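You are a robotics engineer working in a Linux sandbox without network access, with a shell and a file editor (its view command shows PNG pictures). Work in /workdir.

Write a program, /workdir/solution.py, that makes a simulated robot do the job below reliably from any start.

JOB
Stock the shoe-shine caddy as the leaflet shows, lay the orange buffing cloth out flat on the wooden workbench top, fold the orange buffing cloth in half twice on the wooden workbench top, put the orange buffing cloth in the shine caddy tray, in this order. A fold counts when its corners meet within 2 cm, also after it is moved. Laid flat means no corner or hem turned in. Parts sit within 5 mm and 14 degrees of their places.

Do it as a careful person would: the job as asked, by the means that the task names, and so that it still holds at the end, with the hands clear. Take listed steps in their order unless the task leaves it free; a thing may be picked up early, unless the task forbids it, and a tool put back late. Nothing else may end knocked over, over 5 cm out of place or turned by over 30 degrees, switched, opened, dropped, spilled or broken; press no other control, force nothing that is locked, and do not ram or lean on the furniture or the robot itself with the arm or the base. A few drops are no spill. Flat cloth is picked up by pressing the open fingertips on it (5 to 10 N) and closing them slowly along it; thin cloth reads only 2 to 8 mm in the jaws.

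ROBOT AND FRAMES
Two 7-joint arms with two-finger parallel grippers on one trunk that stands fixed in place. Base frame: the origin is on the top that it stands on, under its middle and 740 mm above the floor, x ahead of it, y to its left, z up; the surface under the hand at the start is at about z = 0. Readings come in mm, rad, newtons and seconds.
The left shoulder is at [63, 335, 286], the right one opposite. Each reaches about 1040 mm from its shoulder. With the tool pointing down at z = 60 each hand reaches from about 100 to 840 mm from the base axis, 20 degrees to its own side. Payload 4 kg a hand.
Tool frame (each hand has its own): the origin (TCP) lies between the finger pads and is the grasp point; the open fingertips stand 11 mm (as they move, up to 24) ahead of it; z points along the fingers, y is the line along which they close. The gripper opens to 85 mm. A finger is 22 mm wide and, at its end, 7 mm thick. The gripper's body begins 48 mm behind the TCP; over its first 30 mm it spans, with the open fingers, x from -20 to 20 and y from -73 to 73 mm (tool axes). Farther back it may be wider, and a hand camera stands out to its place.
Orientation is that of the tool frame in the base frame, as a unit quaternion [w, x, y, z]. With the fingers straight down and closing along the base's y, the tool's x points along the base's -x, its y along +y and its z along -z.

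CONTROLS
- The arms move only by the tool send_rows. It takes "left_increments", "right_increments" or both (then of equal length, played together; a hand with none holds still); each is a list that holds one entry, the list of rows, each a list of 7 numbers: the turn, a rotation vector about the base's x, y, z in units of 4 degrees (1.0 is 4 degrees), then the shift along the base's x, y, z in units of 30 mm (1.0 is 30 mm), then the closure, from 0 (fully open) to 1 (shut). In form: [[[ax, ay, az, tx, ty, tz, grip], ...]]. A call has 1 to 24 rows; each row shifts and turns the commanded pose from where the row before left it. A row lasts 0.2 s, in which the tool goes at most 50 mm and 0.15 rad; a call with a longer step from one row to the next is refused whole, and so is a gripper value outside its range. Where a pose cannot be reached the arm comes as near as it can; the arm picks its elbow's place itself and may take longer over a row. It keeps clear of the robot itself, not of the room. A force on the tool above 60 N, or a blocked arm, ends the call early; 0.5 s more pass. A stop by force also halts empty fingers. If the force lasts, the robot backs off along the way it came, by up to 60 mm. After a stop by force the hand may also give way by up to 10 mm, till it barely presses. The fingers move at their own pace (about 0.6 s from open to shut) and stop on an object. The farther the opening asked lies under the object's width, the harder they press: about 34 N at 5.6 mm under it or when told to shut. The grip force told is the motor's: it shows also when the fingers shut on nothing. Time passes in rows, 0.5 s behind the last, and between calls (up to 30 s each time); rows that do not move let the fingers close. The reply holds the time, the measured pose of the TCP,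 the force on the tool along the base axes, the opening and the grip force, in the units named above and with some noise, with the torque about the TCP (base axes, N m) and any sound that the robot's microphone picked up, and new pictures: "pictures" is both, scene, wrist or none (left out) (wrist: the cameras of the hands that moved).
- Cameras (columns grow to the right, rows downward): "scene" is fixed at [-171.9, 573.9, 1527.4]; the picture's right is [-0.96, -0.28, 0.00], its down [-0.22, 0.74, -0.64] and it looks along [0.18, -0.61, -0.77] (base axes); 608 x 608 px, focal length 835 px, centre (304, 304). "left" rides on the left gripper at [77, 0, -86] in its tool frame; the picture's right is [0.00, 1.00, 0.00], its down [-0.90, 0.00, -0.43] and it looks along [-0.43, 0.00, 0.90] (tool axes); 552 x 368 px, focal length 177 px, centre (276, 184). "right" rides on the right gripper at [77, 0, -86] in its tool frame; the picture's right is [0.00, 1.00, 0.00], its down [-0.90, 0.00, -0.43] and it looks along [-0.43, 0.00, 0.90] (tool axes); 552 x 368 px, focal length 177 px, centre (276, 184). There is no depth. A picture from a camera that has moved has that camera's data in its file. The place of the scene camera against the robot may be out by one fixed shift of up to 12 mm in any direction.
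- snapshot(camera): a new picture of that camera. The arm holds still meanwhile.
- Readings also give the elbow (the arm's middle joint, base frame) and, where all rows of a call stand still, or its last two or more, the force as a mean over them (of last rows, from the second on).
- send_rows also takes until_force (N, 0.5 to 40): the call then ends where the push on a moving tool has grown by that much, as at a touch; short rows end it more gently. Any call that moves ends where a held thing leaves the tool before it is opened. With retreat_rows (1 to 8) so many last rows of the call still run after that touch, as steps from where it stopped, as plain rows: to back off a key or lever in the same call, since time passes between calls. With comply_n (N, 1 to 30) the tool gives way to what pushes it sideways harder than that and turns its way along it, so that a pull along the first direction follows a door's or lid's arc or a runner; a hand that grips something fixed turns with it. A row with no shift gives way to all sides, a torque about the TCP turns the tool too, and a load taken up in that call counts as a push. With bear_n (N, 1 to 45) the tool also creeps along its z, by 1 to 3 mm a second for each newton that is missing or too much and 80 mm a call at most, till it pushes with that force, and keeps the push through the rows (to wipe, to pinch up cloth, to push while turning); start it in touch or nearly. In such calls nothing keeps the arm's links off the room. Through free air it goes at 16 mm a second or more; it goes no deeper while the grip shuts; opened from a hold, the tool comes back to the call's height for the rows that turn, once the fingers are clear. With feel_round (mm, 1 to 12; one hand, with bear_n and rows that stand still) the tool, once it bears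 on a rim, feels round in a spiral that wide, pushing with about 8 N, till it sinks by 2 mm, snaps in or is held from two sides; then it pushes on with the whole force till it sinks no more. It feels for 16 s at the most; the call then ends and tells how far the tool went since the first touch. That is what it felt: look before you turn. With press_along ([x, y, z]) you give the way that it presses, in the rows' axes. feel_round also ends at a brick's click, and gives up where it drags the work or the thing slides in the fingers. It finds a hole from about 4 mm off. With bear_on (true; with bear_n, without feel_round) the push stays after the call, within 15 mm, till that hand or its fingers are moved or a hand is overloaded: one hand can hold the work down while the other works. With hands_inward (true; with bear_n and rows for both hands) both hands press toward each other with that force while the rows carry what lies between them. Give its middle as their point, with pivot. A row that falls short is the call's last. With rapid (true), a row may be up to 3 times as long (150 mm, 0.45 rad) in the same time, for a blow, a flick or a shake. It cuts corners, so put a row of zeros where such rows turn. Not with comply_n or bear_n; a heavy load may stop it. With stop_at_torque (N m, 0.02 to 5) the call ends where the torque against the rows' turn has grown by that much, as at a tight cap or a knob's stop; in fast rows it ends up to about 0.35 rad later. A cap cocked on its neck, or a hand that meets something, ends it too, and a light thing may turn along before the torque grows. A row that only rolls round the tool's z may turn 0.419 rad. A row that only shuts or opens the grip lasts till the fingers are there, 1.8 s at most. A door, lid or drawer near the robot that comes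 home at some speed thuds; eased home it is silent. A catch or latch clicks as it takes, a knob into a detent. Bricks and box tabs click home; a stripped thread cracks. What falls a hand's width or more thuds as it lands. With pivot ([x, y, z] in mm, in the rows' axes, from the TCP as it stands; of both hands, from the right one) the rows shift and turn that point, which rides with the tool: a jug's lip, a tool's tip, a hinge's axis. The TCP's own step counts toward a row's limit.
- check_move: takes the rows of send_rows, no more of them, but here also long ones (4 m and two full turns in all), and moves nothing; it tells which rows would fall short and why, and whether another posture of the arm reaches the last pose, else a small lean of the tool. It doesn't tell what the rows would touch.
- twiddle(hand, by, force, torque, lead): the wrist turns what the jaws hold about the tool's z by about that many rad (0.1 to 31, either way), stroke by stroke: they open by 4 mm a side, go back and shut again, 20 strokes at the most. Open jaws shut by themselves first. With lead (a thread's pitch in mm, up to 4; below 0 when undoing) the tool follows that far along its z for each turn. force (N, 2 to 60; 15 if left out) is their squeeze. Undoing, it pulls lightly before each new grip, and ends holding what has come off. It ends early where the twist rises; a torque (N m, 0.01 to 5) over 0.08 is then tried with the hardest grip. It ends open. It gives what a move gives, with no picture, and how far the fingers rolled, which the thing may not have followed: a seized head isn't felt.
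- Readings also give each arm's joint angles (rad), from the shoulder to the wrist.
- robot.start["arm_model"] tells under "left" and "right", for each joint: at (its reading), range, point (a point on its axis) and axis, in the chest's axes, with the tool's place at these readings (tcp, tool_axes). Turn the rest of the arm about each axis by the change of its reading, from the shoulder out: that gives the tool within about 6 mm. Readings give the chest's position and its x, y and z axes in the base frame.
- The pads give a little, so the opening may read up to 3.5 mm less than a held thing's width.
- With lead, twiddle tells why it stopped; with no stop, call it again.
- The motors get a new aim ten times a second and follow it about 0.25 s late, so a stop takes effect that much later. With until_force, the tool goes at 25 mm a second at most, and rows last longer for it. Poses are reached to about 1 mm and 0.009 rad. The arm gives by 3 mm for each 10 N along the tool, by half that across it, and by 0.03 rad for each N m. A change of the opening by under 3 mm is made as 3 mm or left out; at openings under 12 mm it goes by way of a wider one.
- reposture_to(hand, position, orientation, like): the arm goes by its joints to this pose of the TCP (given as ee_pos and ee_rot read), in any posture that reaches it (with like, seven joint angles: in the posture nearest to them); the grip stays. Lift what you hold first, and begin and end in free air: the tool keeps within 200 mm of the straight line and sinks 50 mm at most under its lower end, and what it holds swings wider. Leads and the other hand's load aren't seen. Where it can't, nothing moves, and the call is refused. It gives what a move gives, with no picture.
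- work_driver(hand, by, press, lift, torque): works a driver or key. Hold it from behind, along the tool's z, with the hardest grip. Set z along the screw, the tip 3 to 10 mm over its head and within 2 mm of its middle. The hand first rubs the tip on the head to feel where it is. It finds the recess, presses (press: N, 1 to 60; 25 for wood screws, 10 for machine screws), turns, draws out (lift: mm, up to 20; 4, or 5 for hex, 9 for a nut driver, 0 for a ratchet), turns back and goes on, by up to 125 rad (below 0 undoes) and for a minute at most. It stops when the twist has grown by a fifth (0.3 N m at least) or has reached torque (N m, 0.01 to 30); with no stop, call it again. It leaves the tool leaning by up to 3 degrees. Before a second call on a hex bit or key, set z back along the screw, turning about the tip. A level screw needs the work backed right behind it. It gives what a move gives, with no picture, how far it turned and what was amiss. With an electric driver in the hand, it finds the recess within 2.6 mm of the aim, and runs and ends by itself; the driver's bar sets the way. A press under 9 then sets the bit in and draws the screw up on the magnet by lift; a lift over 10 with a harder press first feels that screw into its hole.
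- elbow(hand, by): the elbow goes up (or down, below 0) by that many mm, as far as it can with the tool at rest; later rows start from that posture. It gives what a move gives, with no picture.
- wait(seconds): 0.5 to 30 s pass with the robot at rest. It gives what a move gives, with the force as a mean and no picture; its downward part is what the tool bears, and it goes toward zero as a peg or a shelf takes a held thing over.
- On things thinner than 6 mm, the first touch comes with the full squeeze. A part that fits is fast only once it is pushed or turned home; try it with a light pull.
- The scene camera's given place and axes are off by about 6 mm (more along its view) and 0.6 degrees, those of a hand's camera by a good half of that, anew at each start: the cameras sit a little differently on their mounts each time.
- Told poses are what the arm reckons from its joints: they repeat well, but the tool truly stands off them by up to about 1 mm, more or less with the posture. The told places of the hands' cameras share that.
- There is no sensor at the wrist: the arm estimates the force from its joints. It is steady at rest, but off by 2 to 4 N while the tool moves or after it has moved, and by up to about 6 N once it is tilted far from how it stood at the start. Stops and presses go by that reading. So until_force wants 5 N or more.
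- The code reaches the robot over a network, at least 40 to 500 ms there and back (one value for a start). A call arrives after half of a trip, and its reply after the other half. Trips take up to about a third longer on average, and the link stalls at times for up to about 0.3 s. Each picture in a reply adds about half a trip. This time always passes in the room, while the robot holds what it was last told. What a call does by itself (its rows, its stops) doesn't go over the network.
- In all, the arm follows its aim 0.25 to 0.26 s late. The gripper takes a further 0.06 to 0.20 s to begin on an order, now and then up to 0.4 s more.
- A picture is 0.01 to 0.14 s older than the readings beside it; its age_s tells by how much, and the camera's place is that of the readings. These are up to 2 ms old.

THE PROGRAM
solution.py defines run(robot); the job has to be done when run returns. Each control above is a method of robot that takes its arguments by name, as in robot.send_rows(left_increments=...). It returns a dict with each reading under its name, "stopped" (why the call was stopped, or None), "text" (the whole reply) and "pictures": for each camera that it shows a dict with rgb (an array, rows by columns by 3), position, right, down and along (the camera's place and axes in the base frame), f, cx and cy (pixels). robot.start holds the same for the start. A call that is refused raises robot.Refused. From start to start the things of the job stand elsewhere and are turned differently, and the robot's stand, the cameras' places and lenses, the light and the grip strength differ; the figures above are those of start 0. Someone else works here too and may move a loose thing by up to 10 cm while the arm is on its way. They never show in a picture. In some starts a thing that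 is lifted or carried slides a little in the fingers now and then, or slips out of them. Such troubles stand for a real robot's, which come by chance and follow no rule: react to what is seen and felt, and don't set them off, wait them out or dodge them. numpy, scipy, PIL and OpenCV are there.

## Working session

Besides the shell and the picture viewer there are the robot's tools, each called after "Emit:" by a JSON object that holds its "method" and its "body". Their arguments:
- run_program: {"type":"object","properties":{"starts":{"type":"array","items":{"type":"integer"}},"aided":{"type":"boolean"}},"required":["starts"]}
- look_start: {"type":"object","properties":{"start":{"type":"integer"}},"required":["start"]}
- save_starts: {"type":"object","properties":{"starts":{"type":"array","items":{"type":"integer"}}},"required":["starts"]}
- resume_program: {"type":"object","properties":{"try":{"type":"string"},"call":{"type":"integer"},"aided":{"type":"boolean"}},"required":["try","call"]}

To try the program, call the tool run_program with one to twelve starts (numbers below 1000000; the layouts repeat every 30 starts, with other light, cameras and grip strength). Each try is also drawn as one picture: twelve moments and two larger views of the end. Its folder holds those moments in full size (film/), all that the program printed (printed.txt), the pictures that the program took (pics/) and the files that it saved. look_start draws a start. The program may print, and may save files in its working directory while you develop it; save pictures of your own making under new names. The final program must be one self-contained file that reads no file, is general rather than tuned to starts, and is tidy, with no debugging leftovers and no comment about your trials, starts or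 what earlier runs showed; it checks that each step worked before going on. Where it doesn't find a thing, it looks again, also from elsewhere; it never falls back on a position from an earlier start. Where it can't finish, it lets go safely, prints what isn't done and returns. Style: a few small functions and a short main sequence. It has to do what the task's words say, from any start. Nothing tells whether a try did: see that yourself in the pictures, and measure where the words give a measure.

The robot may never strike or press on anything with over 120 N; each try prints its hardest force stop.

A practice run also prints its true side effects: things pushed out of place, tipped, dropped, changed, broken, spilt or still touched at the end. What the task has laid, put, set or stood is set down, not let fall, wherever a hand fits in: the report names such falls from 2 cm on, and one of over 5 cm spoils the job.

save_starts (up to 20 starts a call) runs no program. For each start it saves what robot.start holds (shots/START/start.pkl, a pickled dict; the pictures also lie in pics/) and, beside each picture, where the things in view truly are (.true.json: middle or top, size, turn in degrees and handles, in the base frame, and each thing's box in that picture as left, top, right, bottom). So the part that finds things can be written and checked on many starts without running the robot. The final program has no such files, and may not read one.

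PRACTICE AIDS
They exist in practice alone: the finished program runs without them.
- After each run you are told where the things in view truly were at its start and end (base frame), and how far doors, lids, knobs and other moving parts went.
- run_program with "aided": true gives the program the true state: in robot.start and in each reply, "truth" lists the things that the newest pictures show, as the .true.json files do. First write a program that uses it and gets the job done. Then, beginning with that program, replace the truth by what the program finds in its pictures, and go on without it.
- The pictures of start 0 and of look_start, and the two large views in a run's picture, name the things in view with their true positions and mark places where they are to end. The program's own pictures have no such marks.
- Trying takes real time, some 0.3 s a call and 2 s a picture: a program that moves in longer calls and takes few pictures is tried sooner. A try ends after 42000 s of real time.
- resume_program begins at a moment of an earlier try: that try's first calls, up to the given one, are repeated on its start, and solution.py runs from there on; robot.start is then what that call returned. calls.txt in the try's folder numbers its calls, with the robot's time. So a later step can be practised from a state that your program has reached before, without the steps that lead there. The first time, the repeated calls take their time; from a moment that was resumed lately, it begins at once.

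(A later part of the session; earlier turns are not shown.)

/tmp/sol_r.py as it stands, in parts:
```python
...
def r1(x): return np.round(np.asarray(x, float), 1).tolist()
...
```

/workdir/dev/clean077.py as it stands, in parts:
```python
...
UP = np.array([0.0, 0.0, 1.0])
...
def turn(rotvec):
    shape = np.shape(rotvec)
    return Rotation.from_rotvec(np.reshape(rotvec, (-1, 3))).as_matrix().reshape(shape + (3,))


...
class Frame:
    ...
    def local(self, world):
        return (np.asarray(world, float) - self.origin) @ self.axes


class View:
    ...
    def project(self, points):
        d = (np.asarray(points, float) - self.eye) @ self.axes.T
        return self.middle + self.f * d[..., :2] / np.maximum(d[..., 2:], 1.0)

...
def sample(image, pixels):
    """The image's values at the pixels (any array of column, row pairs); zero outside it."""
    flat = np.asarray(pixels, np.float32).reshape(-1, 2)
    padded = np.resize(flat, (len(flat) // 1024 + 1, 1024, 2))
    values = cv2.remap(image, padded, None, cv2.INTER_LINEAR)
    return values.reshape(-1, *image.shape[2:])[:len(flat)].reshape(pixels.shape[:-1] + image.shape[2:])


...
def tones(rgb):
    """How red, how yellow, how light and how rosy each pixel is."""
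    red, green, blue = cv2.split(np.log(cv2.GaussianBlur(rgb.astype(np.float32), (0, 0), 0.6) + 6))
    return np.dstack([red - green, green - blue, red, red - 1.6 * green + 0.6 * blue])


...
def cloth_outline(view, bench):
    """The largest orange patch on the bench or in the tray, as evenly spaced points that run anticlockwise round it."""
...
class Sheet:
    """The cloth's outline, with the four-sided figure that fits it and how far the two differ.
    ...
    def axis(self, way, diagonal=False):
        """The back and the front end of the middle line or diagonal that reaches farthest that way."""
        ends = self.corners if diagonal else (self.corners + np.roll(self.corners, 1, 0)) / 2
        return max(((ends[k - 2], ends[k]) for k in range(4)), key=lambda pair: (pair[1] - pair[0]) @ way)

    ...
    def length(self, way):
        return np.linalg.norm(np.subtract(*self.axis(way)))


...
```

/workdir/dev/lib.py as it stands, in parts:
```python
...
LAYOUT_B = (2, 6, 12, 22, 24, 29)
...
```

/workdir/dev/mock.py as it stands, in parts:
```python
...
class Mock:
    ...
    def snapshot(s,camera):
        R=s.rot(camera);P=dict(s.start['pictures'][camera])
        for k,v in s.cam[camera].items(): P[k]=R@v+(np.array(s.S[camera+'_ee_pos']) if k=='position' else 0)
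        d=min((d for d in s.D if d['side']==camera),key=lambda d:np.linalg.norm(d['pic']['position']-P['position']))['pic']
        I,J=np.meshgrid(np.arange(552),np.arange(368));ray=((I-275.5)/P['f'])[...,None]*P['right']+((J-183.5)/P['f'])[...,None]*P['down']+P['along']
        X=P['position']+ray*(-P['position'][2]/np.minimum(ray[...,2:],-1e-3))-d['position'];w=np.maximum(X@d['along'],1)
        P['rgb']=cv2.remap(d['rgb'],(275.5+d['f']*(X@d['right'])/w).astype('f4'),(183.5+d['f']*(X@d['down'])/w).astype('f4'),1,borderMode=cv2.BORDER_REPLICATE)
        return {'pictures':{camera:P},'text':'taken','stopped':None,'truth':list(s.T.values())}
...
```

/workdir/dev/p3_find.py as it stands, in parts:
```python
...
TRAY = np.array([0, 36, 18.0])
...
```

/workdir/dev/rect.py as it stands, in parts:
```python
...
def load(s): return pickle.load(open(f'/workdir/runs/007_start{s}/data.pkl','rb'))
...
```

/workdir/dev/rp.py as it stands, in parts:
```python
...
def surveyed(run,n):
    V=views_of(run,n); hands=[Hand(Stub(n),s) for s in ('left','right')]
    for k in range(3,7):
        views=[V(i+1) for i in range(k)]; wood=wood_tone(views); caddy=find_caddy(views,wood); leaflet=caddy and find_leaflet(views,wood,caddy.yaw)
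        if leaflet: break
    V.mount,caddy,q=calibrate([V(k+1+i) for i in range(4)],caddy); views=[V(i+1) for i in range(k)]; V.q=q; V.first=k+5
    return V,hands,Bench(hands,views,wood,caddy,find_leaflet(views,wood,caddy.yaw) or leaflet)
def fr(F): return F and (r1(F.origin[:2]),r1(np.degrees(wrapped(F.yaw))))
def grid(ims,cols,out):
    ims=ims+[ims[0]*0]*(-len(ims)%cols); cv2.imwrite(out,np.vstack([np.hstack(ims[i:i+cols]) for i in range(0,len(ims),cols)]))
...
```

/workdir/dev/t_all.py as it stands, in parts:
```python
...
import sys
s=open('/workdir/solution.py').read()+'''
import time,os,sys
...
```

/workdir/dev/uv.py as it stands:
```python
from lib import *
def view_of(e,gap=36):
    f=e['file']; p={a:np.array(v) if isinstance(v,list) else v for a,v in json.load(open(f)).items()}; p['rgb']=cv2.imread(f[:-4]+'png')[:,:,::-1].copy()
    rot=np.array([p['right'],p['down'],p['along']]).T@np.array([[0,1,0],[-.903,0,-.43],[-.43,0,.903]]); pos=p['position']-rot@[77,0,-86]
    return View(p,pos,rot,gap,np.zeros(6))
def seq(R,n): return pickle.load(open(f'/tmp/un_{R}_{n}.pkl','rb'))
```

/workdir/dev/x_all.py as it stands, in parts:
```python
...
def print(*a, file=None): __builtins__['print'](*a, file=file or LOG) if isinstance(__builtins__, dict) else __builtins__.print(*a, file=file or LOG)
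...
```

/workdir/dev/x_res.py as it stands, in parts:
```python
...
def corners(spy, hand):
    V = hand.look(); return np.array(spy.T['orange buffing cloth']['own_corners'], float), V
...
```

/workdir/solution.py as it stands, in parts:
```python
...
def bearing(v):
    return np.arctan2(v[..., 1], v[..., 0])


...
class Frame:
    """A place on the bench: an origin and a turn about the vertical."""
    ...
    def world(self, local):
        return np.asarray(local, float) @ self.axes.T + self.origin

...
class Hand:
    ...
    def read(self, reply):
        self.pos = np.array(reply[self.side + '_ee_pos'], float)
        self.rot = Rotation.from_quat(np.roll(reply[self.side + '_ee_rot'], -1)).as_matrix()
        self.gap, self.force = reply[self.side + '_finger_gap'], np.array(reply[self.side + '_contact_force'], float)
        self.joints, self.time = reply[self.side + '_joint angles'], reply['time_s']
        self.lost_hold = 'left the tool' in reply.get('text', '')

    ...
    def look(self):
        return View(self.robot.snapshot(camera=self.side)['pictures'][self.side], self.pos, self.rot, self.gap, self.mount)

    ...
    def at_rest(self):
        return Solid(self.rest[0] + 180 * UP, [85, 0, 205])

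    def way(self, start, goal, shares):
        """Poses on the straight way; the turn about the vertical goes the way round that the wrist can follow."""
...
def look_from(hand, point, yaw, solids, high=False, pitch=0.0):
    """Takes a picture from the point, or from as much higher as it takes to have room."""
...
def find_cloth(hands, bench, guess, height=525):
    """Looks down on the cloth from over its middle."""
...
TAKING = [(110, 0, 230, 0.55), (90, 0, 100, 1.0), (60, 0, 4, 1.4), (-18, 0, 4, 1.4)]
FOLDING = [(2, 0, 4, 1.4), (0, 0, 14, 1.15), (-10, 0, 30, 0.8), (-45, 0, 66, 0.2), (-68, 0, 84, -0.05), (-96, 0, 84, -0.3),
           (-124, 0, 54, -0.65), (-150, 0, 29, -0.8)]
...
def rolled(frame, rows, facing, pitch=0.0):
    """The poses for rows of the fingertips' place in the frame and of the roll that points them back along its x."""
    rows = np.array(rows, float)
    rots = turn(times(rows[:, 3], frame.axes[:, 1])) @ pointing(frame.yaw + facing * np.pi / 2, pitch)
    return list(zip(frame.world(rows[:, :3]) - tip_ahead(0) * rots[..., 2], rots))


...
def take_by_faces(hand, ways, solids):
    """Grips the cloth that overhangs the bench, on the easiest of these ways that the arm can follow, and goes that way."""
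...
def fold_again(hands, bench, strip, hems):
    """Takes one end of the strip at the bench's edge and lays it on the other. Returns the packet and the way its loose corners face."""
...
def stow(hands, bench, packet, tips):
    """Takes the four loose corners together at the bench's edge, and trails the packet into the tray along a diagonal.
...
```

View /tmp/a.png

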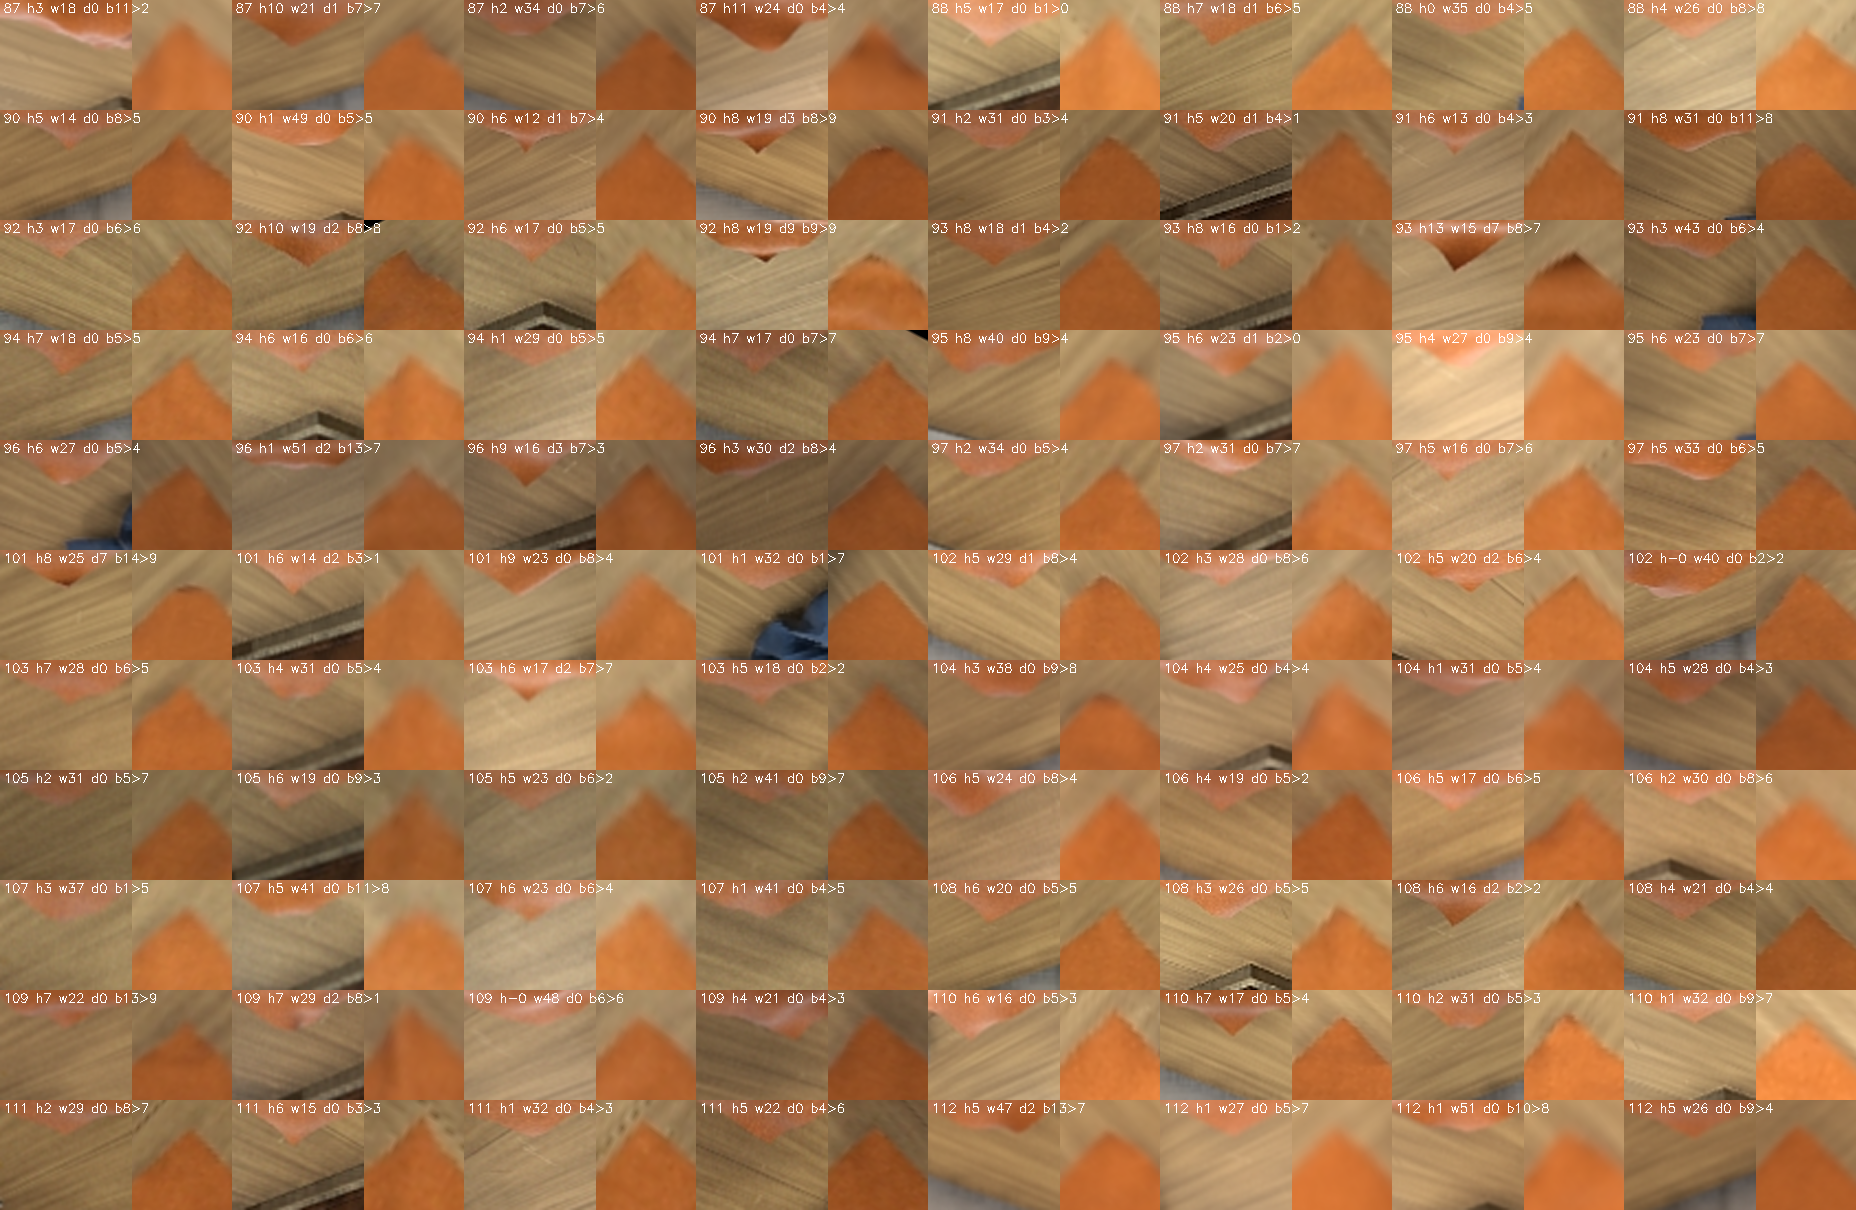

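```bash
cd /workdir/dev; cat > c04.py <<'E'
from rp import *
from uv import seq,view_of
ims=[]
for n,idx in ((108,(14,15,16,17,18,19)),(109,(95,96,97,98,99,100)),(112,(12,13,14,15,16,17))):
    D=seq('077',n)
    for j in idx:
        e=D[j]; v=view_of(e); S=Sheet(e['ring']); N=310; s=1.15 if S.sides.max()>220 else .75
        I,J=np.meshgrid(np.arange(N),np.arange(N)); X=np.stack([(I-N/2)*s,(N/2-J)*s,I*0],-1)@turn(UP*(np.pi/4*(n%30 in LAYOUT_B))).T+S.middle
        g=sample(v.tones[...,2],v.project(X)); o=sample(v.tones[...,0],v.project(X)); m=(o>o[N//2,N//2]-.12).astype(np.float32)
        bg=cv2.GaussianBlur(g*m,(0,0),12)/(cv2.GaussianBlur(m,(0,0),12)+1e-6); im=np.clip(128+(g-bg)*1800,0,255)*m; im=cv2.cvtColor(im.astype(np.uint8),cv2.COLOR_GRAY2BGR)
        cv2.putText(im,f'{n}:{j}',(3,15),0,.5,(0,255,255),1); ims.append(im)
grid(ims,6,'/tmp/a.png')
E
python3 c04.py; cat > c05.py <<'E'
from rp import *
from uv import seq
V,hands,b=surveyed('077',108); D=seq('077',108); out=b.brink.axes[:,0]
S=[Sheet(cloth_outline(V(V.files.index(D[j]['file'])+1,36),b)) for j in (14,15,16)]
print([D[j]['call'] for j in (14,15,16,17,18,19)],fr(b.brink))
for s in S[1:]: print(s.length(out),r1(b.brink.local(s.axis(out))),r1(s.axis(out)))
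E
python3 c05.py; sed -n 1,60p x_all.py
```

```text
[584, 595, 611, 625, 646, 662] ([-60.3, -166.1], -180.0)
294.4624465519245 [[-514.9, 16.2, 3.0], [-222.7, -20.2, 3.0]] [[454.7, -182.0, 3.0], [162.4, -145.8, 3.0]]
281.392058632672 [[-269.4, -4.9, 3.0], [11.9, -1.5, 3.0]] [[209.2, -161.1, 3.0], [-72.2, -164.5, 3.0]]

_run, _survey = run, survey
def survey(hands): b = _survey(hands); CTX.update(hands=hands, bench=b, rng=np.random.default_rng(abs(int(b.leaflet.origin @ [10, 70, 0])))); return b
def choose(*a): return a[CTX['rng'].integers(len(a))]
def vary(): pass
def print(*a, file=None): __builtins__['print'](*a, file=file or LOG) if isinstance(__builtins__, dict) else __builtins__.print(*a, file=file or LOG)
def run(robot):
    import traceback
    try: _run(Spy(robot))
    except Exception as e: log('TIME' if 'dev time' in str(e) else traceback.format_exc()[-700:])
    log('end', SPY[0].t); dump()
_put = put_cloth_away
def put_cloth_away(hands, bench):
    _put(hands, bench); log('DONE', SPY[0].t)
    if SPY[0].t < 1900: _put(hands, bench); log('DONE again', SPY[0].t)
```

View /tmp/a.png

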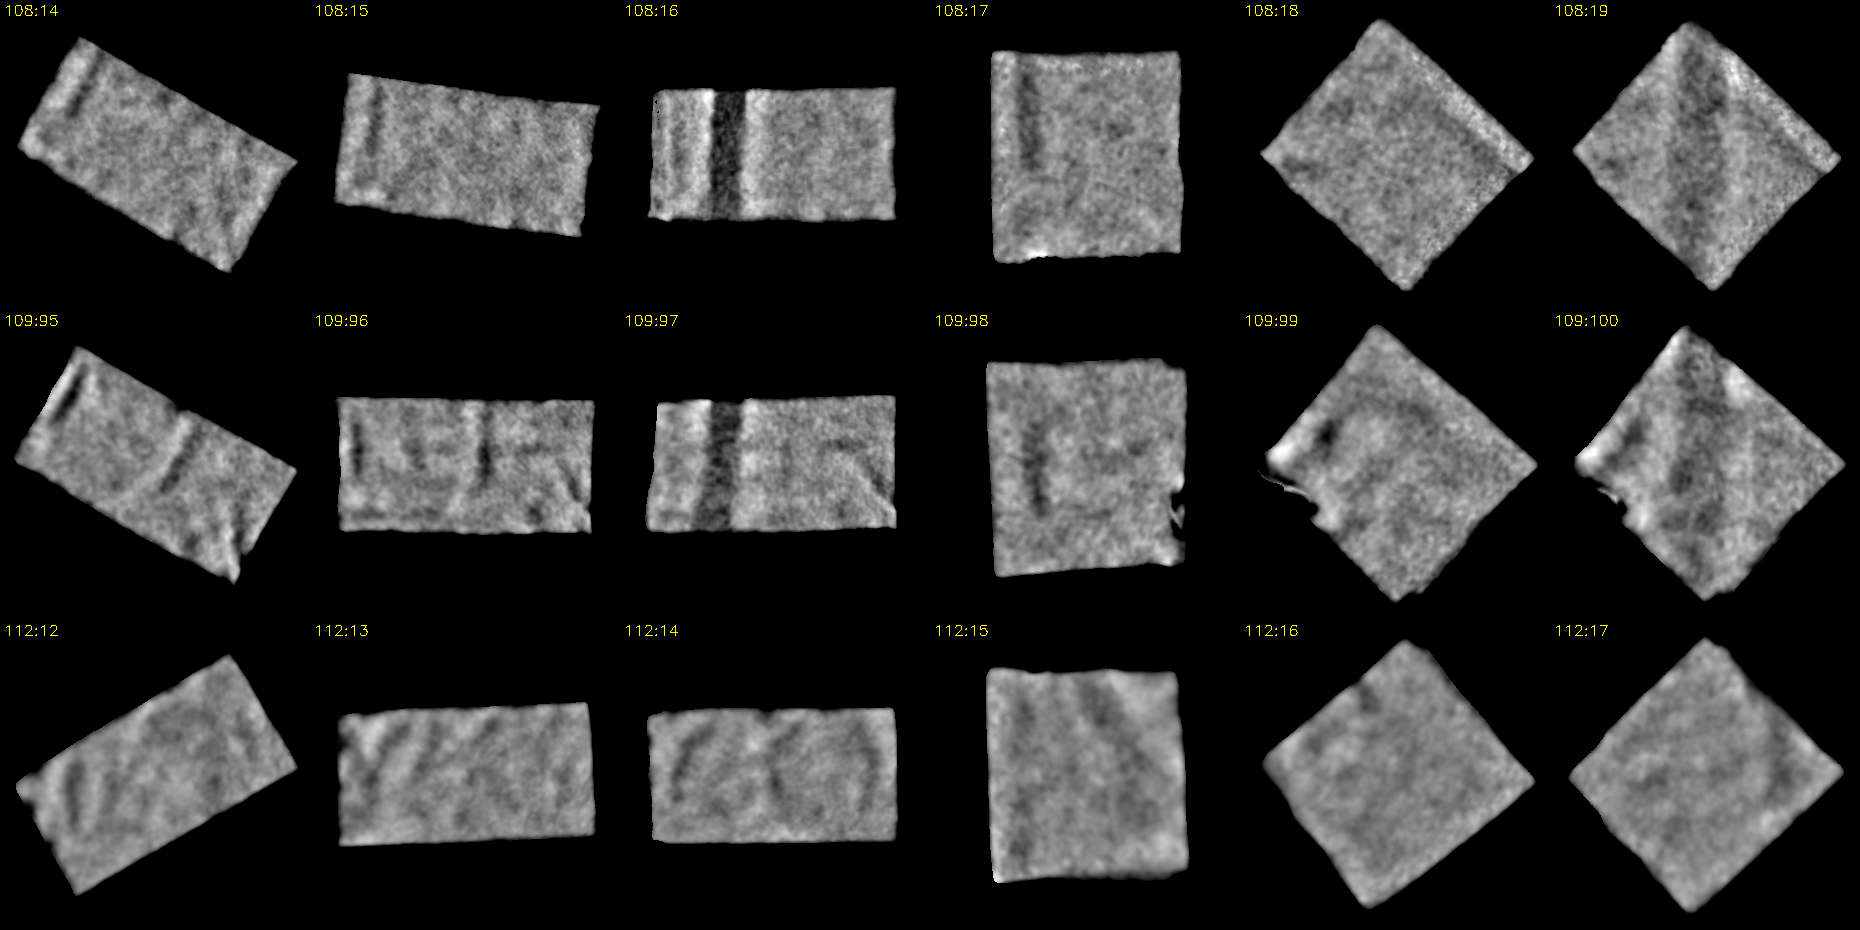

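```bash
cd /workdir/dev; grep -l "class Spy" *.py; grep -n "truth" -A3 $(grep -l "^class Spy" *.py | head -1) | head -50; cat p4b_leaflet.py; grep -n "def look_for_caddy" -A16 p4_stock.py p3_find.py
```

```text
t_all.py
x_spy.py
x_truth.py
3:# ---- dev only: truth bookkeeping, logging
4-import pickle, sys
5-LOG = open('log.txt', 'w', buffering=1); CALLS = open('moves.txt', 'w', buffering=1); SPY = []; DATA = []; LIMIT = [2800]
6-def log(*a): print(*a, file=LOG); print('#', *a, file=CALLS)
--
13:        for t in rep.get('truth') or []: s.T[t['name']] = t
14-        s.t = rep.get('time_s', s.t); s.last = rep
15-        for l in rep['text'].split('\n'):
16-            if l and not l.startswith(('time_s', 'left_', 'right_', 'chest', 'taken', 'left joints', 'right joints', 'stops so far', 'hardest press')) and 'changed by as much' not in l and 'every row' not in l:


# ---------------------------------------------------------------- making room

def look_for_leaflet(hands, bench, guess):
    """Brings the leaflet's place up to date."""
    stand_by(hands[0])
    views = []
    for u in (-120, 60, -330, 200):
        views.append(look_from(hands[1], guess.world([u, -150, 400]), guess.yaw - np.pi / 2, bench.steady, high=True))
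        leaflet = find_leaflet(views, bench.wood, bench.frame.yaw)
        if leaflet:
            note('leaflet', leaflet, guess, views)
            return bench.furnish(leaflet, bench.parts)
    raise Unfinished('the leaflet is not to be seen')


def slides_of(hands, start, goal, solids):
    """The ways to set a hand's fingertips on an end of the leaflet's foot and slide it, the farthest first.

    Each is the hand, the leaflet's places on the way and the hand's poses there.
    """
    angle = wrapped(goal.yaw - start.yaw)
    angle *= abs(angle) > 0.25 or np.linalg.norm(goal.origin - start.origin) > 100  # a short slide hardly turns it
    states = np.linspace([*start.origin[:2], start.yaw], [*goal.origin[:2], start.yaw + angle], 21)
    places, found = [Frame(*state) for state in states], []
    for (hand, idle), (end, yaw), pitch in product((hands, hands[::-1]), ((-1, 0), (1, np.pi)), (0.4, 0.6)):
        rot = pointing(yaw, pitch)
        pos = [end * 195, 40, 2 + 11 * np.sin(pitch)] - tip_ahead(64) * rot[:, 2]
        poses = [(place.world(pos), place.axes @ rot) for place in places]
        rooms = list(takewhile(lambda room: room > 6, (hand.room(*pose, 64, solids + [idle.at_rest(), plate_of(place)])
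                                                       for place, pose in zip(places, poses))))
        if len(rooms) > 2:
            found.append((len(rooms) + min(min(rooms), 15) / 15 - 2 * pitch, hand, places[:len(rooms)], poses[:len(rooms)]))
    return [slide[1:] for slide in sorted(found, key=lambda slide: -slide[0])]


def press_along(hand, end, rot):
    """Presses the fingertips down and draws them to the end; they press anew if they lose their hold."""
    for _ in range(4):
        pressed = grip([hand], hand.opening, rows=5, bear_n=13, press_along=[0, 0, -1])
        if pressed and move({hand: (at_height(end, hand.pos[2]), rot)}, step=18) or not hand.lost_hold:
            return


def slide_leaflet(hands, bench, goal, within):
    """Slides the leaflet by its foot to the goal, in as many goes as that takes."""
    place = bench.leaflet
    for _ in range(10):
        look_for_leaflet(hands, bench, place)
        if np.linalg.norm(bench.leaflet.origin - goal.origin) < within and abs(wrapped(bench.leaflet.yaw - goal.yaw)) < 0.3:
            return
        for hand, places, poses in slides_of(hands, bench.leaflet, goal, bench.steady):
            (pos, rot), hand.opening = poses[0], 64
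            stand_by(hands[hand is hands[0]])
            if travel(hand, (pos + rot @ [12, 0, -100], rot), bench.solids, high=True) and can_move({hand: poses[0]}, {hand: poses[-1]}):
                break
        else:
            break
        if move({hand: (pos + 4 * UP, rot)}, step=12):
            press_along(hand, *poses[-1])
            place = places[np.argmin([np.linalg.norm(hand.pos - pos) for pos, _ in poses])]
        grip([hand], 70)
        for way in (12 * UP, hand.rot @ [6, 0, -50], hand.rot @ [6, 0, -50]):
            shift([hand], way, step=14)
        rise([hand], bench.steady + [plate_of(place)])
    raise Unfinished('the leaflet cannot be slid to its place')
p4_stock.py:40:def look_for_caddy(hand, bench):
p4_stock.py-41-    """Brings the place of the caddy, and of the parts in it, up to date if it has been moved."""
p4_stock.py-42-    old = bench.caddy
p4_stock.py-43-    views = [look_from(hand, old.world([u, 40, 380]), old.yaw + turned, bench.solids, high=True) for u, turned in ((0, 4.5), (120, 3.3))]
p4_stock.py-44-    caddy, quality = fit_frame(old, caddy_edges(), views, 8, (6, 5, 4, 3, 2, 2))
p4_stock.py-45-    note('caddy', caddy, old, quality)
p4_stock.py-46-    if quality < 0.3 or np.linalg.norm(caddy.world(WELLS) - old.world(WELLS), axis=1).max() > 1.6:
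p4_stock.py-47-        caddy = find_caddy(views, bench.wood) or caddy
p4_stock.py-48-        bench.caddy, quality = fit_frame(caddy, caddy_edges(), caddy_views(hand, caddy, bench.solids), 4, (5, 4, 3, 2, 2, 1.5))
p4_stock.py-49-        note('caddy', bench.caddy, old, quality)
p4_stock.py-50-        require(quality > 0.25, 'the caddy is not to be seen')
p4_stock.py-51-        bench.furnish(bench.leaflet, [Part(part.kind, bench.caddy.world(old.local(part.foot)), part.axis)
p4_stock.py-52-                                      if in_caddy(old, part.foot) else part for part in bench.parts])
p4_stock.py-53-
p4_stock.py-54-
p4_stock.py-55-def note_parts(bench, views, near=None, mistaken=()):
p4_stock.py-56-    """Brings the places of the loose parts up to date from these views. Returns the parts that are seen."""
```

```bash
cd /workdir/dev; cat > x_f2c.py <<'E'

FR = Frame(-64.3, -164.6, -3.130)
def true(hand, tag, frame=FR):
    rep = hand.robot.snapshot(camera='scene'); t = [x for x in rep.get('truth') or [] if 'buffing' in x['name']]
    if not t: t = [x for x in hand.robot.snapshot(camera='right').get('truth') or [] if 'buffing' in x['name']]
    k = [v for key, v in t[0].items() if 'corners' in key][0] if t else None
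    print(tag, frame.local(hand.pos + 24 * hand.rot[:, 2]).round().astype(int).tolist(), k and frame.local(k).round().astype(int).tolist(), hand.gap)
_b2b, _slip = bring_to_brink, slip_out
def bring_to_brink(*a, **k): return _b2b(*a, **k) if k else (FR, 273.4, 21.0)
def slip_out(hand, solids): true(hand, 'laid'); _slip(hand, solids); true(hand, 'free')
def low_views(hands, bench):
    packet = find_cloth(hands, bench, bench.caddy.world(TRAY), 400); k = (packet.corners @ [1, 1, 0]).argmax()
    frame = Frame(*packet.corners[k, :2], bearing(packet.corners[k] - packet.middle))
    for p, yaw, pitch in (([-90, 0, 88], 0, .45), ([-60, 0, 70], 0, .6), ([0, -70, 80], np.pi / 2, .6)):
        look_from(hands[1], frame.world(p), frame.yaw + yaw, bench.solids + [hands[0].at_rest()], pitch=pitch); true(hands[1], 'low', frame)
E
cat x_f2c.py > x_f2.py; cat >> x_f2.py <<'E'
def trial(hands, bench):
    hands[0].rest = hands[0].pos, hands[0].rot
    strip = Sheet(cloth_outline(hands[1].look(), bench)); strip.length = lambda way: 294.4; true(hands[1], 'strip')
    packet, tips = fold_again(hands, bench, strip, bench.brink.axes[:, 1])
    stow(hands, bench, packet, tips)
    low_views(hands, bench)
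E
python3 mkres.py 077 108 x_f2; python3 -m py_compile ../solution.py; python3 -c "
import json;t=json.load(open('/workdir/shots/108/pics/000_scene.true.json'));t=t if isinstance(t,list) else t['things'];print([x for x in t if 'buff' in x['name']])"; grep -n "^def note\|def note(" ../solution.py; grep -n "class Bench" -A48 p3_find.py
```

```text
2036 ../solution.py
[{'name': 'orange buffing cloth', 'centre': [185.0, -99.0, 23.0], 'corners': [[239.0, 8.0, 10.0], [131.0, -40.0, 9.0], [86.0, -121.0, 24.0], [230.0, -172.0, 33.0]], 'top_z': 73.0, 'own_corners': [[138.0, -50.0, 1.0], [86.0, -121.0, 24.0], [198.0, -61.0, 40.0], [239.0, 8.0, 10.0]], 'lies_open': 0.2, 'box': [90, 273, 119, 312]}]
926:def note_parts(bench, views, near=None, mistaken=()):
181:class Bench:
182-    """What stands on the bench, as solids to keep clear of, and the middle of the room between the caddy and the shirt.
183-
184-    Its frame is that in which the caddy is first seen, with y toward the wall.
185-    """
186-
187-    def __init__(self, hands, views, wood, caddy, leaflet):
188-        bare = np.max([view.at(coloured(view, wood, 'wood'), PLAN.points) for view in views], axis=0) > 0.6
189-        bare = largest_patch(ndimage.binary_opening(bare, iterations=4))
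190-        blue = pooled(views, [coloured(view, wood, 'blue') for view in views], PLAN.points) > 0.3
191-        (start, near, _), (end, wall, _) = np.percentile(caddy.local(PLAN.points[bare]), [0.05, 99.95], axis=0)
192-        start = min(start, caddy.local(hands[0].shoulder)[0] - 45)
193-        self.wood, self.frame, self.caddy = wood, caddy, caddy
194-        self.top = block(caddy, (start, end), (near, wall), 9).distance(PLAN.points) < 0
195-        shirt = Heap(largest_patch(ndimage.binary_opening(blue & self.top & ~bare, iterations=3)))
196-        beyond = [((-2000, 2000), (wall, 2000)), ((min(end, 530) + 20, 2000), (-2000, 2000)),
197-                  ((-2000, 2000), (-2000, near - 480)), ((-2000, start - 45), (wall - 300, 2000))]
198-        board, walls = block(caddy, (-120, 230), (-155, 155), 12), [block(caddy, u, v, 2000) for u, v in beyond]
199-        self.fixed = robot_solids(hands) + [shirt, board] + walls
200-        for hand in hands:
201-            hand.walls = walls
202-        strips = caddy.world([[(u, v, 50) for v in np.arange(wall - 470, wall - 100, 10)] for u in range(-120, -600, -5)])
203-        width = 5 * len(list(takewhile(lambda strip: shirt.distance(strip).min() > 0, strips)))
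204-        self.middle = caddy.world([-120 - max(width, 360) / 2, wall - 290, 0])
205-        self.furnish(leaflet, [])
206-        self.find_brink(near)
207-
208-    def find_brink(self, near):
209-        """Finds where the widest free way leads to the bench's front edge; the brink's x points off the bench."""
210-        ways = self.frame.world([[(u, v, 5) for v in np.arange(near, near + 400, 20)] for u in range(-150, -500, -4)])
211-        self.brink = Frame(*ways[clearance(ways, 0, self.fixed).argmax(), 0, :2], self.frame.yaw - np.pi / 2)
212-        self.top |= np.linalg.norm(PLAN.points - self.brink.origin, axis=-1) < 120
213-
214-    def part(self, kind):
215-        return next((part for part in self.parts if part.kind is kind), None)
216-
217-    def others(self, kind):
218-        return [part for part in self.parts if part.kind is not kind]
219-
220-    def furnish(self, leaflet, parts):
221-        self.leaflet, self.parts = leaflet, parts
222-        self.steady = self.fixed + [block(self.caddy, *extent) for extent in CADDY]
223-        self.standing = self.steady + [plate_of(leaflet)]
224-        self.solids = self.standing + [part.solid() for part in parts]
225-
226-
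227-# ---------------------------------------------------------------- the parts
228-
229-class Kind:
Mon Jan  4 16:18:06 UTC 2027
```

Emit:
{"method": "resume_program", "body": {"try": "077_start108", "call": 611, "aided": true}}

```text
start 108: the program ran to its end; ended at 1527 s after 90 calls; force stops 0; side effects: none; picture: runs/079_start108/film.png
truly, at the start (base frame, mm): black polish tin middle [-20.0, -729.0, 21.0], turned -40.0 degrees; tan polish tin middle [163.0, -695.0, 24.0], turned -104.0 degrees; leather cream bottle middle [128.0, -834.0, 18.0], turned 0.0 degrees; polish dauber middle [270.0, -712.0, 55.0], turned -90.0 degrees; orange buffing cloth middle [185.0, -99.0, 23.0], its own corners [[138.0, -50.0, 1.0], [86.0, -121.0, 24.0], [198.0, -61.0, 40.0], [239.0, 8.0, 10.0]], 20% lying open; wooden workbench top top [340.0, -340.0, 0.0], turned -90.0 degrees; shine caddy tray top [181.0, -535.0, 18.0], turned -90.0 degrees; caddy leaflet middle [471.0, -348.0, 133.0], turned -101.0 degrees; blue work t-shirt middle [482.0, 143.0, 44.0], its own corners (two of the hem, then the upper outer ends) [[388.0, 135.0, 4.0], [492.0, 161.0, 2.0], [401.0, 14.0, 12.0], [413.0, 202.0, 1.0]], the middle of its top edge [592.0, 111.0, 4.0], 12% lying open; wooden shine caddy middle [145.0, -535.0, 28.0], turned -90.0 degrees; shining board middle [145.0, -590.0, 6.0], turned -90.0 degrees
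truly, at the end (base frame, mm): black polish tin middle [36.0, -461.0, 30.0], turned -167.0 degrees; tan polish tin middle [36.0, -525.0, 30.0], turned -133.0 degrees; leather cream bottle middle [36.0, -580.0, 54.0], turned 166.0 degrees; polish dauber middle [36.0, -623.0, 61.0], turned -141.0 degrees; orange buffing cloth middle [188.0, -535.0, 22.0], its own corners [[255.0, -464.0, 37.0], [260.0, -464.0, 19.0], [260.0, -463.0, 21.0], [234.0, -490.0, 23.0]], 26% lying open; wooden workbench top top [340.0, -340.0, 0.0], turned -90.0 degrees; shine caddy tray top [181.0, -535.0, 18.0], turned -90.0 degrees; wooden shine caddy middle [145.0, -535.0, 28.0], turned -90.0 degrees; shining board middle [145.0, -590.0, 6.0], turned -90.0 degrees; caddy leaflet middle [473.0, -697.0, 133.0], turned -96.0 degrees; blue work t-shirt middle [482.0, 143.0, 44.0], its own corners (two of the hem, then the upper outer ends) [[388.0, 135.0, 4.0], [492.0, 161.0, 2.0], [401.0, 14.0, 12.0], [413.0, 202.0, 1.0]], the middle of its top edge [592.0, 111.0, 4.0], 12% lying open
strip [-167, 27, 367] [[-273, 79, 8], [-275, -78, 5], [15, -80, -16], [22, 74, 2]] 70.3
laid [-259, 14, 15] [[-276, 78, 4], [-279, -75, 4], [-136, -77, 14], [-136, 82, 13]] 2.3
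free [-291, 9, 294] [[-275, 78, 2], [-278, -75, 4], [-134, -77, 13], [-135, 82, 12]] 16.3
laid [-297, 319, 48] [[-327, 441, 31], [-310, 309, 65], [-166, 303, 22], [-169, 446, 33]] 4.6
free [-321, 296, 295] [[-327, 443, 30], [-321, 302, 21], [-165, 303, 23], [-168, 448, 32]] 16.0
low [-79, 1, 66] [[-96, -105, 30], [1, -2, 21], [-109, 109, 23], [-211, 5, 32]] 85.1
low [-47, -1, 50] [[-96, -105, 30], [1, -2, 21], [-109, 109, 23], [-211, 5, 32]] 85.1
low [0, -57, 60] [[-96, -105, 30], [1, -2, 21], [-109, 109, 23], [-211, 5, 32]] 85.1
```

```bash
cd /workdir/dev; sed -i "s/if 'corners' in key/if 'own_corners' in key/" x_f2c.py; python3 - <<'E'
s=open('/workdir/solution.py').read(); open('/tmp/base108.py','w').write(s[:s.index('\nFR = Frame(')])
E
cat > /tmp/t.py <<'E'
_follow = follow
def follow(hand, poses, **k):
    if hand.opening: return _follow(hand, poses, **k)
    true(hand, 'grip')
    poses = poses[:-1] + hand.way(poses[-2], poses[-1], [.33, .66, 1]); _follow(hand, poses[:3], **k)
    for p in poses[3:]: _follow(hand, [p], **k); true(hand, 'way'); hand.look()
    return True
def trial(hands, bench):
    rows = np.add(TAKING + FOLDING + [(21 - 273.4 - 7, 2, 15, -0.8)], [0, 12, 0, 0]); P = np.where(rows[:, 2] > 80, 0.03, 0.015)
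    take_by_faces(hands[1], [rolled(FR, rows, 1, 8 * P)], bench.solids)
E
cat /tmp/base108.py x_f2c.py /tmp/t.py > ../solution.py; python3 -m py_compile ../solution.py
```

```text
(no output)
```

Emit:
{"method": "resume_program", "body": {"try": "077_start108", "call": 611, "aided": true}}

```text
start 108: the program ran to its end; ended at 1346 s after 31 calls; force stops 0; side effects: buffing cloth is still touched; picture: runs/080_start108/film.png
truly, at the start (base frame, mm): black polish tin middle [-20.0, -729.0, 21.0], turned -40.0 degrees; tan polish tin middle [163.0, -695.0, 24.0], turned -104.0 degrees; leather cream bottle middle [128.0, -834.0, 18.0], turned 0.0 degrees; polish dauber middle [270.0, -712.0, 55.0], turned -90.0 degrees; orange buffing cloth middle [185.0, -99.0, 23.0], its own corners [[138.0, -50.0, 1.0], [86.0, -121.0, 24.0], [198.0, -61.0, 40.0], [239.0, 8.0, 10.0]], 20% lying open; wooden workbench top top [340.0, -340.0, 0.0], turned -90.0 degrees; shine caddy tray top [181.0, -535.0, 18.0], turned -90.0 degrees; caddy leaflet middle [471.0, -348.0, 133.0], turned -101.0 degrees; blue work t-shirt middle [482.0, 143.0, 44.0], its own corners (two of the hem, then the upper outer ends) [[388.0, 135.0, 4.0], [492.0, 161.0, 2.0], [401.0, 14.0, 12.0], [413.0, 202.0, 1.0]], the middle of its top edge [592.0, 111.0, 4.0], 12% lying open; wooden shine caddy middle [145.0, -535.0, 28.0], turned -90.0 degrees; shining board middle [145.0, -590.0, 6.0], turned -90.0 degrees
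truly, at the end (base frame, mm): black polish tin middle [36.0, -461.0, 30.0], turned -167.0 degrees; tan polish tin middle [36.0, -525.0, 30.0], turned -133.0 degrees; leather cream bottle middle [36.0, -580.0, 54.0], turned 166.0 degrees; polish dauber middle [36.0, -623.0, 61.0], turned -141.0 degrees; orange buffing cloth middle [143.0, -167.0, 6.0], its own corners [[207.0, -235.0, 30.0], [210.0, -237.0, 1.0], [212.0, -239.0, 5.0], [214.0, -235.0, 6.0]], 26% lying open; wooden workbench top top [340.0, -340.0, 0.0], turned -90.0 degrees; shine caddy tray top [181.0, -535.0, 18.0], turned -90.0 degrees; wooden shine caddy middle [145.0, -535.0, 28.0], turned -90.0 degrees; blue work t-shirt middle [482.0, 143.0, 44.0], its own corners (two of the hem, then the upper outer ends) [[388.0, 135.0, 4.0], [492.0, 161.0, 2.0], [401.0, 14.0, 12.0], [413.0, 202.0, 1.0]], the middle of its top edge [592.0, 111.0, 4.0], 12% lying open; shining board middle [145.0, -590.0, 6.0], turned -90.0 degrees
grip [2, 12, 5] [[22, 69, -4], [-272, 77, 1], [-273, 79, 8], [22, 74, 6]] 2.3
way [-68, 11, 83] [[-68, 67, 108], [-273, 77, 1], [-273, 79, 9], [-84, 70, 105]] 2.3
way [-96, 13, 84] [[-108, 68, 106], [-273, 77, 1], [-274, 79, 9], [-139, 54, 90]] 2.3
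way [-124, 12, 54] [[-150, 64, 59], [-273, 77, 1], [-274, 79, 9], [-166, 34, 34]] 2.3
way [-150, 12, 29] [[-167, 70, 39], [-273, 77, 1], [-274, 79, 9], [-179, 51, 5]] 2.3
way [-186, 13, 25] [[-201, 72, 37], [-273, 77, 1], [-274, 78, 9], [-211, 66, 8]] 2.3
way [-223, 13, 19] [[-236, 72, 32], [-273, 76, 1], [-274, 78, 9], [-244, 67, 5]] 2.3
way [-259, 14, 16] [[-271, 74, 30], [-273, 77, 1], [-275, 78, 5], [-277, 74, 6]] 2.3
```

```bash
cd /workdir/dev; cat > /tmp/t.py <<'E'
_follow = follow
def follow(hand, poses, **k):
    if hand.opening: return _follow(hand, poses, **k)
    _follow(hand, poses[:7], **k); true(hand, 'way'); hand.look()
    for p in poses[7:]: _follow(hand, [p], **k); true(hand, 'way'); hand.look()
    return True
def trial(hands, bench):
    rows = np.add(TAKING + FOLDING + [(21 - 273.4 - 7, 2, 15, -0.8)], [0, 34, 0, 0]); P = np.where(rows[:, 2] > 80, 0.03, 0.015)
    take_by_faces(hands[1], [rolled(FR, rows, 1, 11 * P)], bench.solids); _slip(hands[1], bench.solids)
    packet = find_cloth(hands, bench, FR.world([75 - 273, 0, 0]), 300); true(hands[1], 'end'); print(FR.local(packet.corners).round(), packet.blunt.round())
E
sed -i 's/^def trial(hands, bench):/&\n    hands[0].rest = hands[0].pos, hands[0].rot/' /tmp/t.py; cat /tmp/base108.py x_f2c.py /tmp/t.py > ../solution.py; python3 -m py_compile ../solution.py
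```

```text
(no output)
```

Emit:
{"method": "resume_program", "body": {"try": "077_start108", "call": 611, "aided": true}}

```text
start 108: the program ran to its end; ended at 1341 s after 21 calls; force stops 0; side effects: none; picture: runs/081_start108/film.png
truly, at the start (base frame, mm): black polish tin middle [-20.0, -729.0, 21.0], turned -40.0 degrees; tan polish tin middle [163.0, -695.0, 24.0], turned -104.0 degrees; leather cream bottle middle [128.0, -834.0, 18.0], turned 0.0 degrees; polish dauber middle [270.0, -712.0, 55.0], turned -90.0 degrees; orange buffing cloth middle [185.0, -99.0, 23.0], its own corners [[138.0, -50.0, 1.0], [86.0, -121.0, 24.0], [198.0, -61.0, 40.0], [239.0, 8.0, 10.0]], 20% lying open; wooden workbench top top [340.0, -340.0, 0.0], turned -90.0 degrees; shine caddy tray top [181.0, -535.0, 18.0], turned -90.0 degrees; caddy leaflet middle [471.0, -348.0, 133.0], turned -101.0 degrees; blue work t-shirt middle [482.0, 143.0, 44.0], its own corners (two of the hem, then the upper outer ends) [[388.0, 135.0, 4.0], [492.0, 161.0, 2.0], [401.0, 14.0, 12.0], [413.0, 202.0, 1.0]], the middle of its top edge [592.0, 111.0, 4.0], 12% lying open; wooden shine caddy middle [145.0, -535.0, 28.0], turned -90.0 degrees; shining board middle [145.0, -590.0, 6.0], turned -90.0 degrees
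truly, at the end (base frame, mm): black polish tin middle [36.0, -461.0, 30.0], turned -167.0 degrees; tan polish tin middle [36.0, -525.0, 30.0], turned -133.0 degrees; leather cream bottle middle [36.0, -580.0, 54.0], turned 166.0 degrees; polish dauber middle [36.0, -623.0, 61.0], turned -141.0 degrees; orange buffing cloth middle [142.0, -169.0, 5.0], its own corners [[213.0, -239.0, 17.0], [214.0, -236.0, 1.0], [215.0, -237.0, 2.0], [216.0, -236.0, 4.0]], 26% lying open; wooden workbench top top [340.0, -340.0, 0.0], turned -90.0 degrees; shine caddy tray top [181.0, -535.0, 18.0], turned -90.0 degrees; wooden shine caddy middle [145.0, -535.0, 28.0], turned -90.0 degrees; shining board middle [145.0, -590.0, 6.0], turned -90.0 degrees; blue work t-shirt middle [482.0, 143.0, 44.0], its own corners (two of the hem, then the upper outer ends) [[388.0, 135.0, 4.0], [492.0, 161.0, 2.0], [401.0, 14.0, 12.0], [413.0, 202.0, 1.0]], the middle of its top edge [592.0, 111.0, 4.0], 12% lying open
way [-150, 35, 29] [[-163, 74, 44], [-275, 75, 1], [-276, 77, 9], [-177, 61, 17]] 2.3
way [-260, 36, 15] [[-271, 77, 32], [-277, 75, 1], [-279, 76, 7], [-279, 74, 9]] 2.3
end [-229, 81, 190] [[-276, 78, 17], [-277, 75, 1], [-278, 76, 2], [-279, 75, 4]] 16.0
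[[-132.  -73.    3.]
 [-135.   90.    3.]
 [-281.   78.    3.]
 [-277.  -79.    3.]] [2. 7. 4. 5.]
```

```bash
cd /workdir; ls runs/081_start108/pics/*.png runs/079_start108/pics/*right.png; python3 - <<'E'
import cv2,glob,numpy as np
a=sorted(glob.glob('/workdir/runs/081_start108/pics/*right.png'))[-3:]; b=sorted(glob.glob('/workdir/runs/079_start108/pics/*right.png'))[-3:]
cv2.imwrite('/tmp/a.png',np.vstack([np.hstack([cv2.imread(f) for f in r]) for r in (a,b)]))
E
```

```text
runs/079_start108/pics/672_right.png
runs/079_start108/pics/674_right.png
runs/079_start108/pics/691_right.png
runs/079_start108/pics/695_right.png
runs/079_start108/pics/699_right.png
runs/079_start108/pics/712_right.png
runs/079_start108/pics/729_right.png
runs/079_start108/pics/750_right.png
runs/079_start108/pics/752_right.png
runs/079_start108/pics/755_right.png
runs/079_start108/pics/759_right.png
runs/079_start108/pics/763_right.png
runs/081_start108/pics/673_right.png
runs/081_start108/pics/684_scene.png
runs/081_start108/pics/685_right.png
runs/081_start108/pics/687_scene.png
runs/081_start108/pics/688_right.png
runs/081_start108/pics/693_right.png
runs/081_start108/pics/694_scene.png
```

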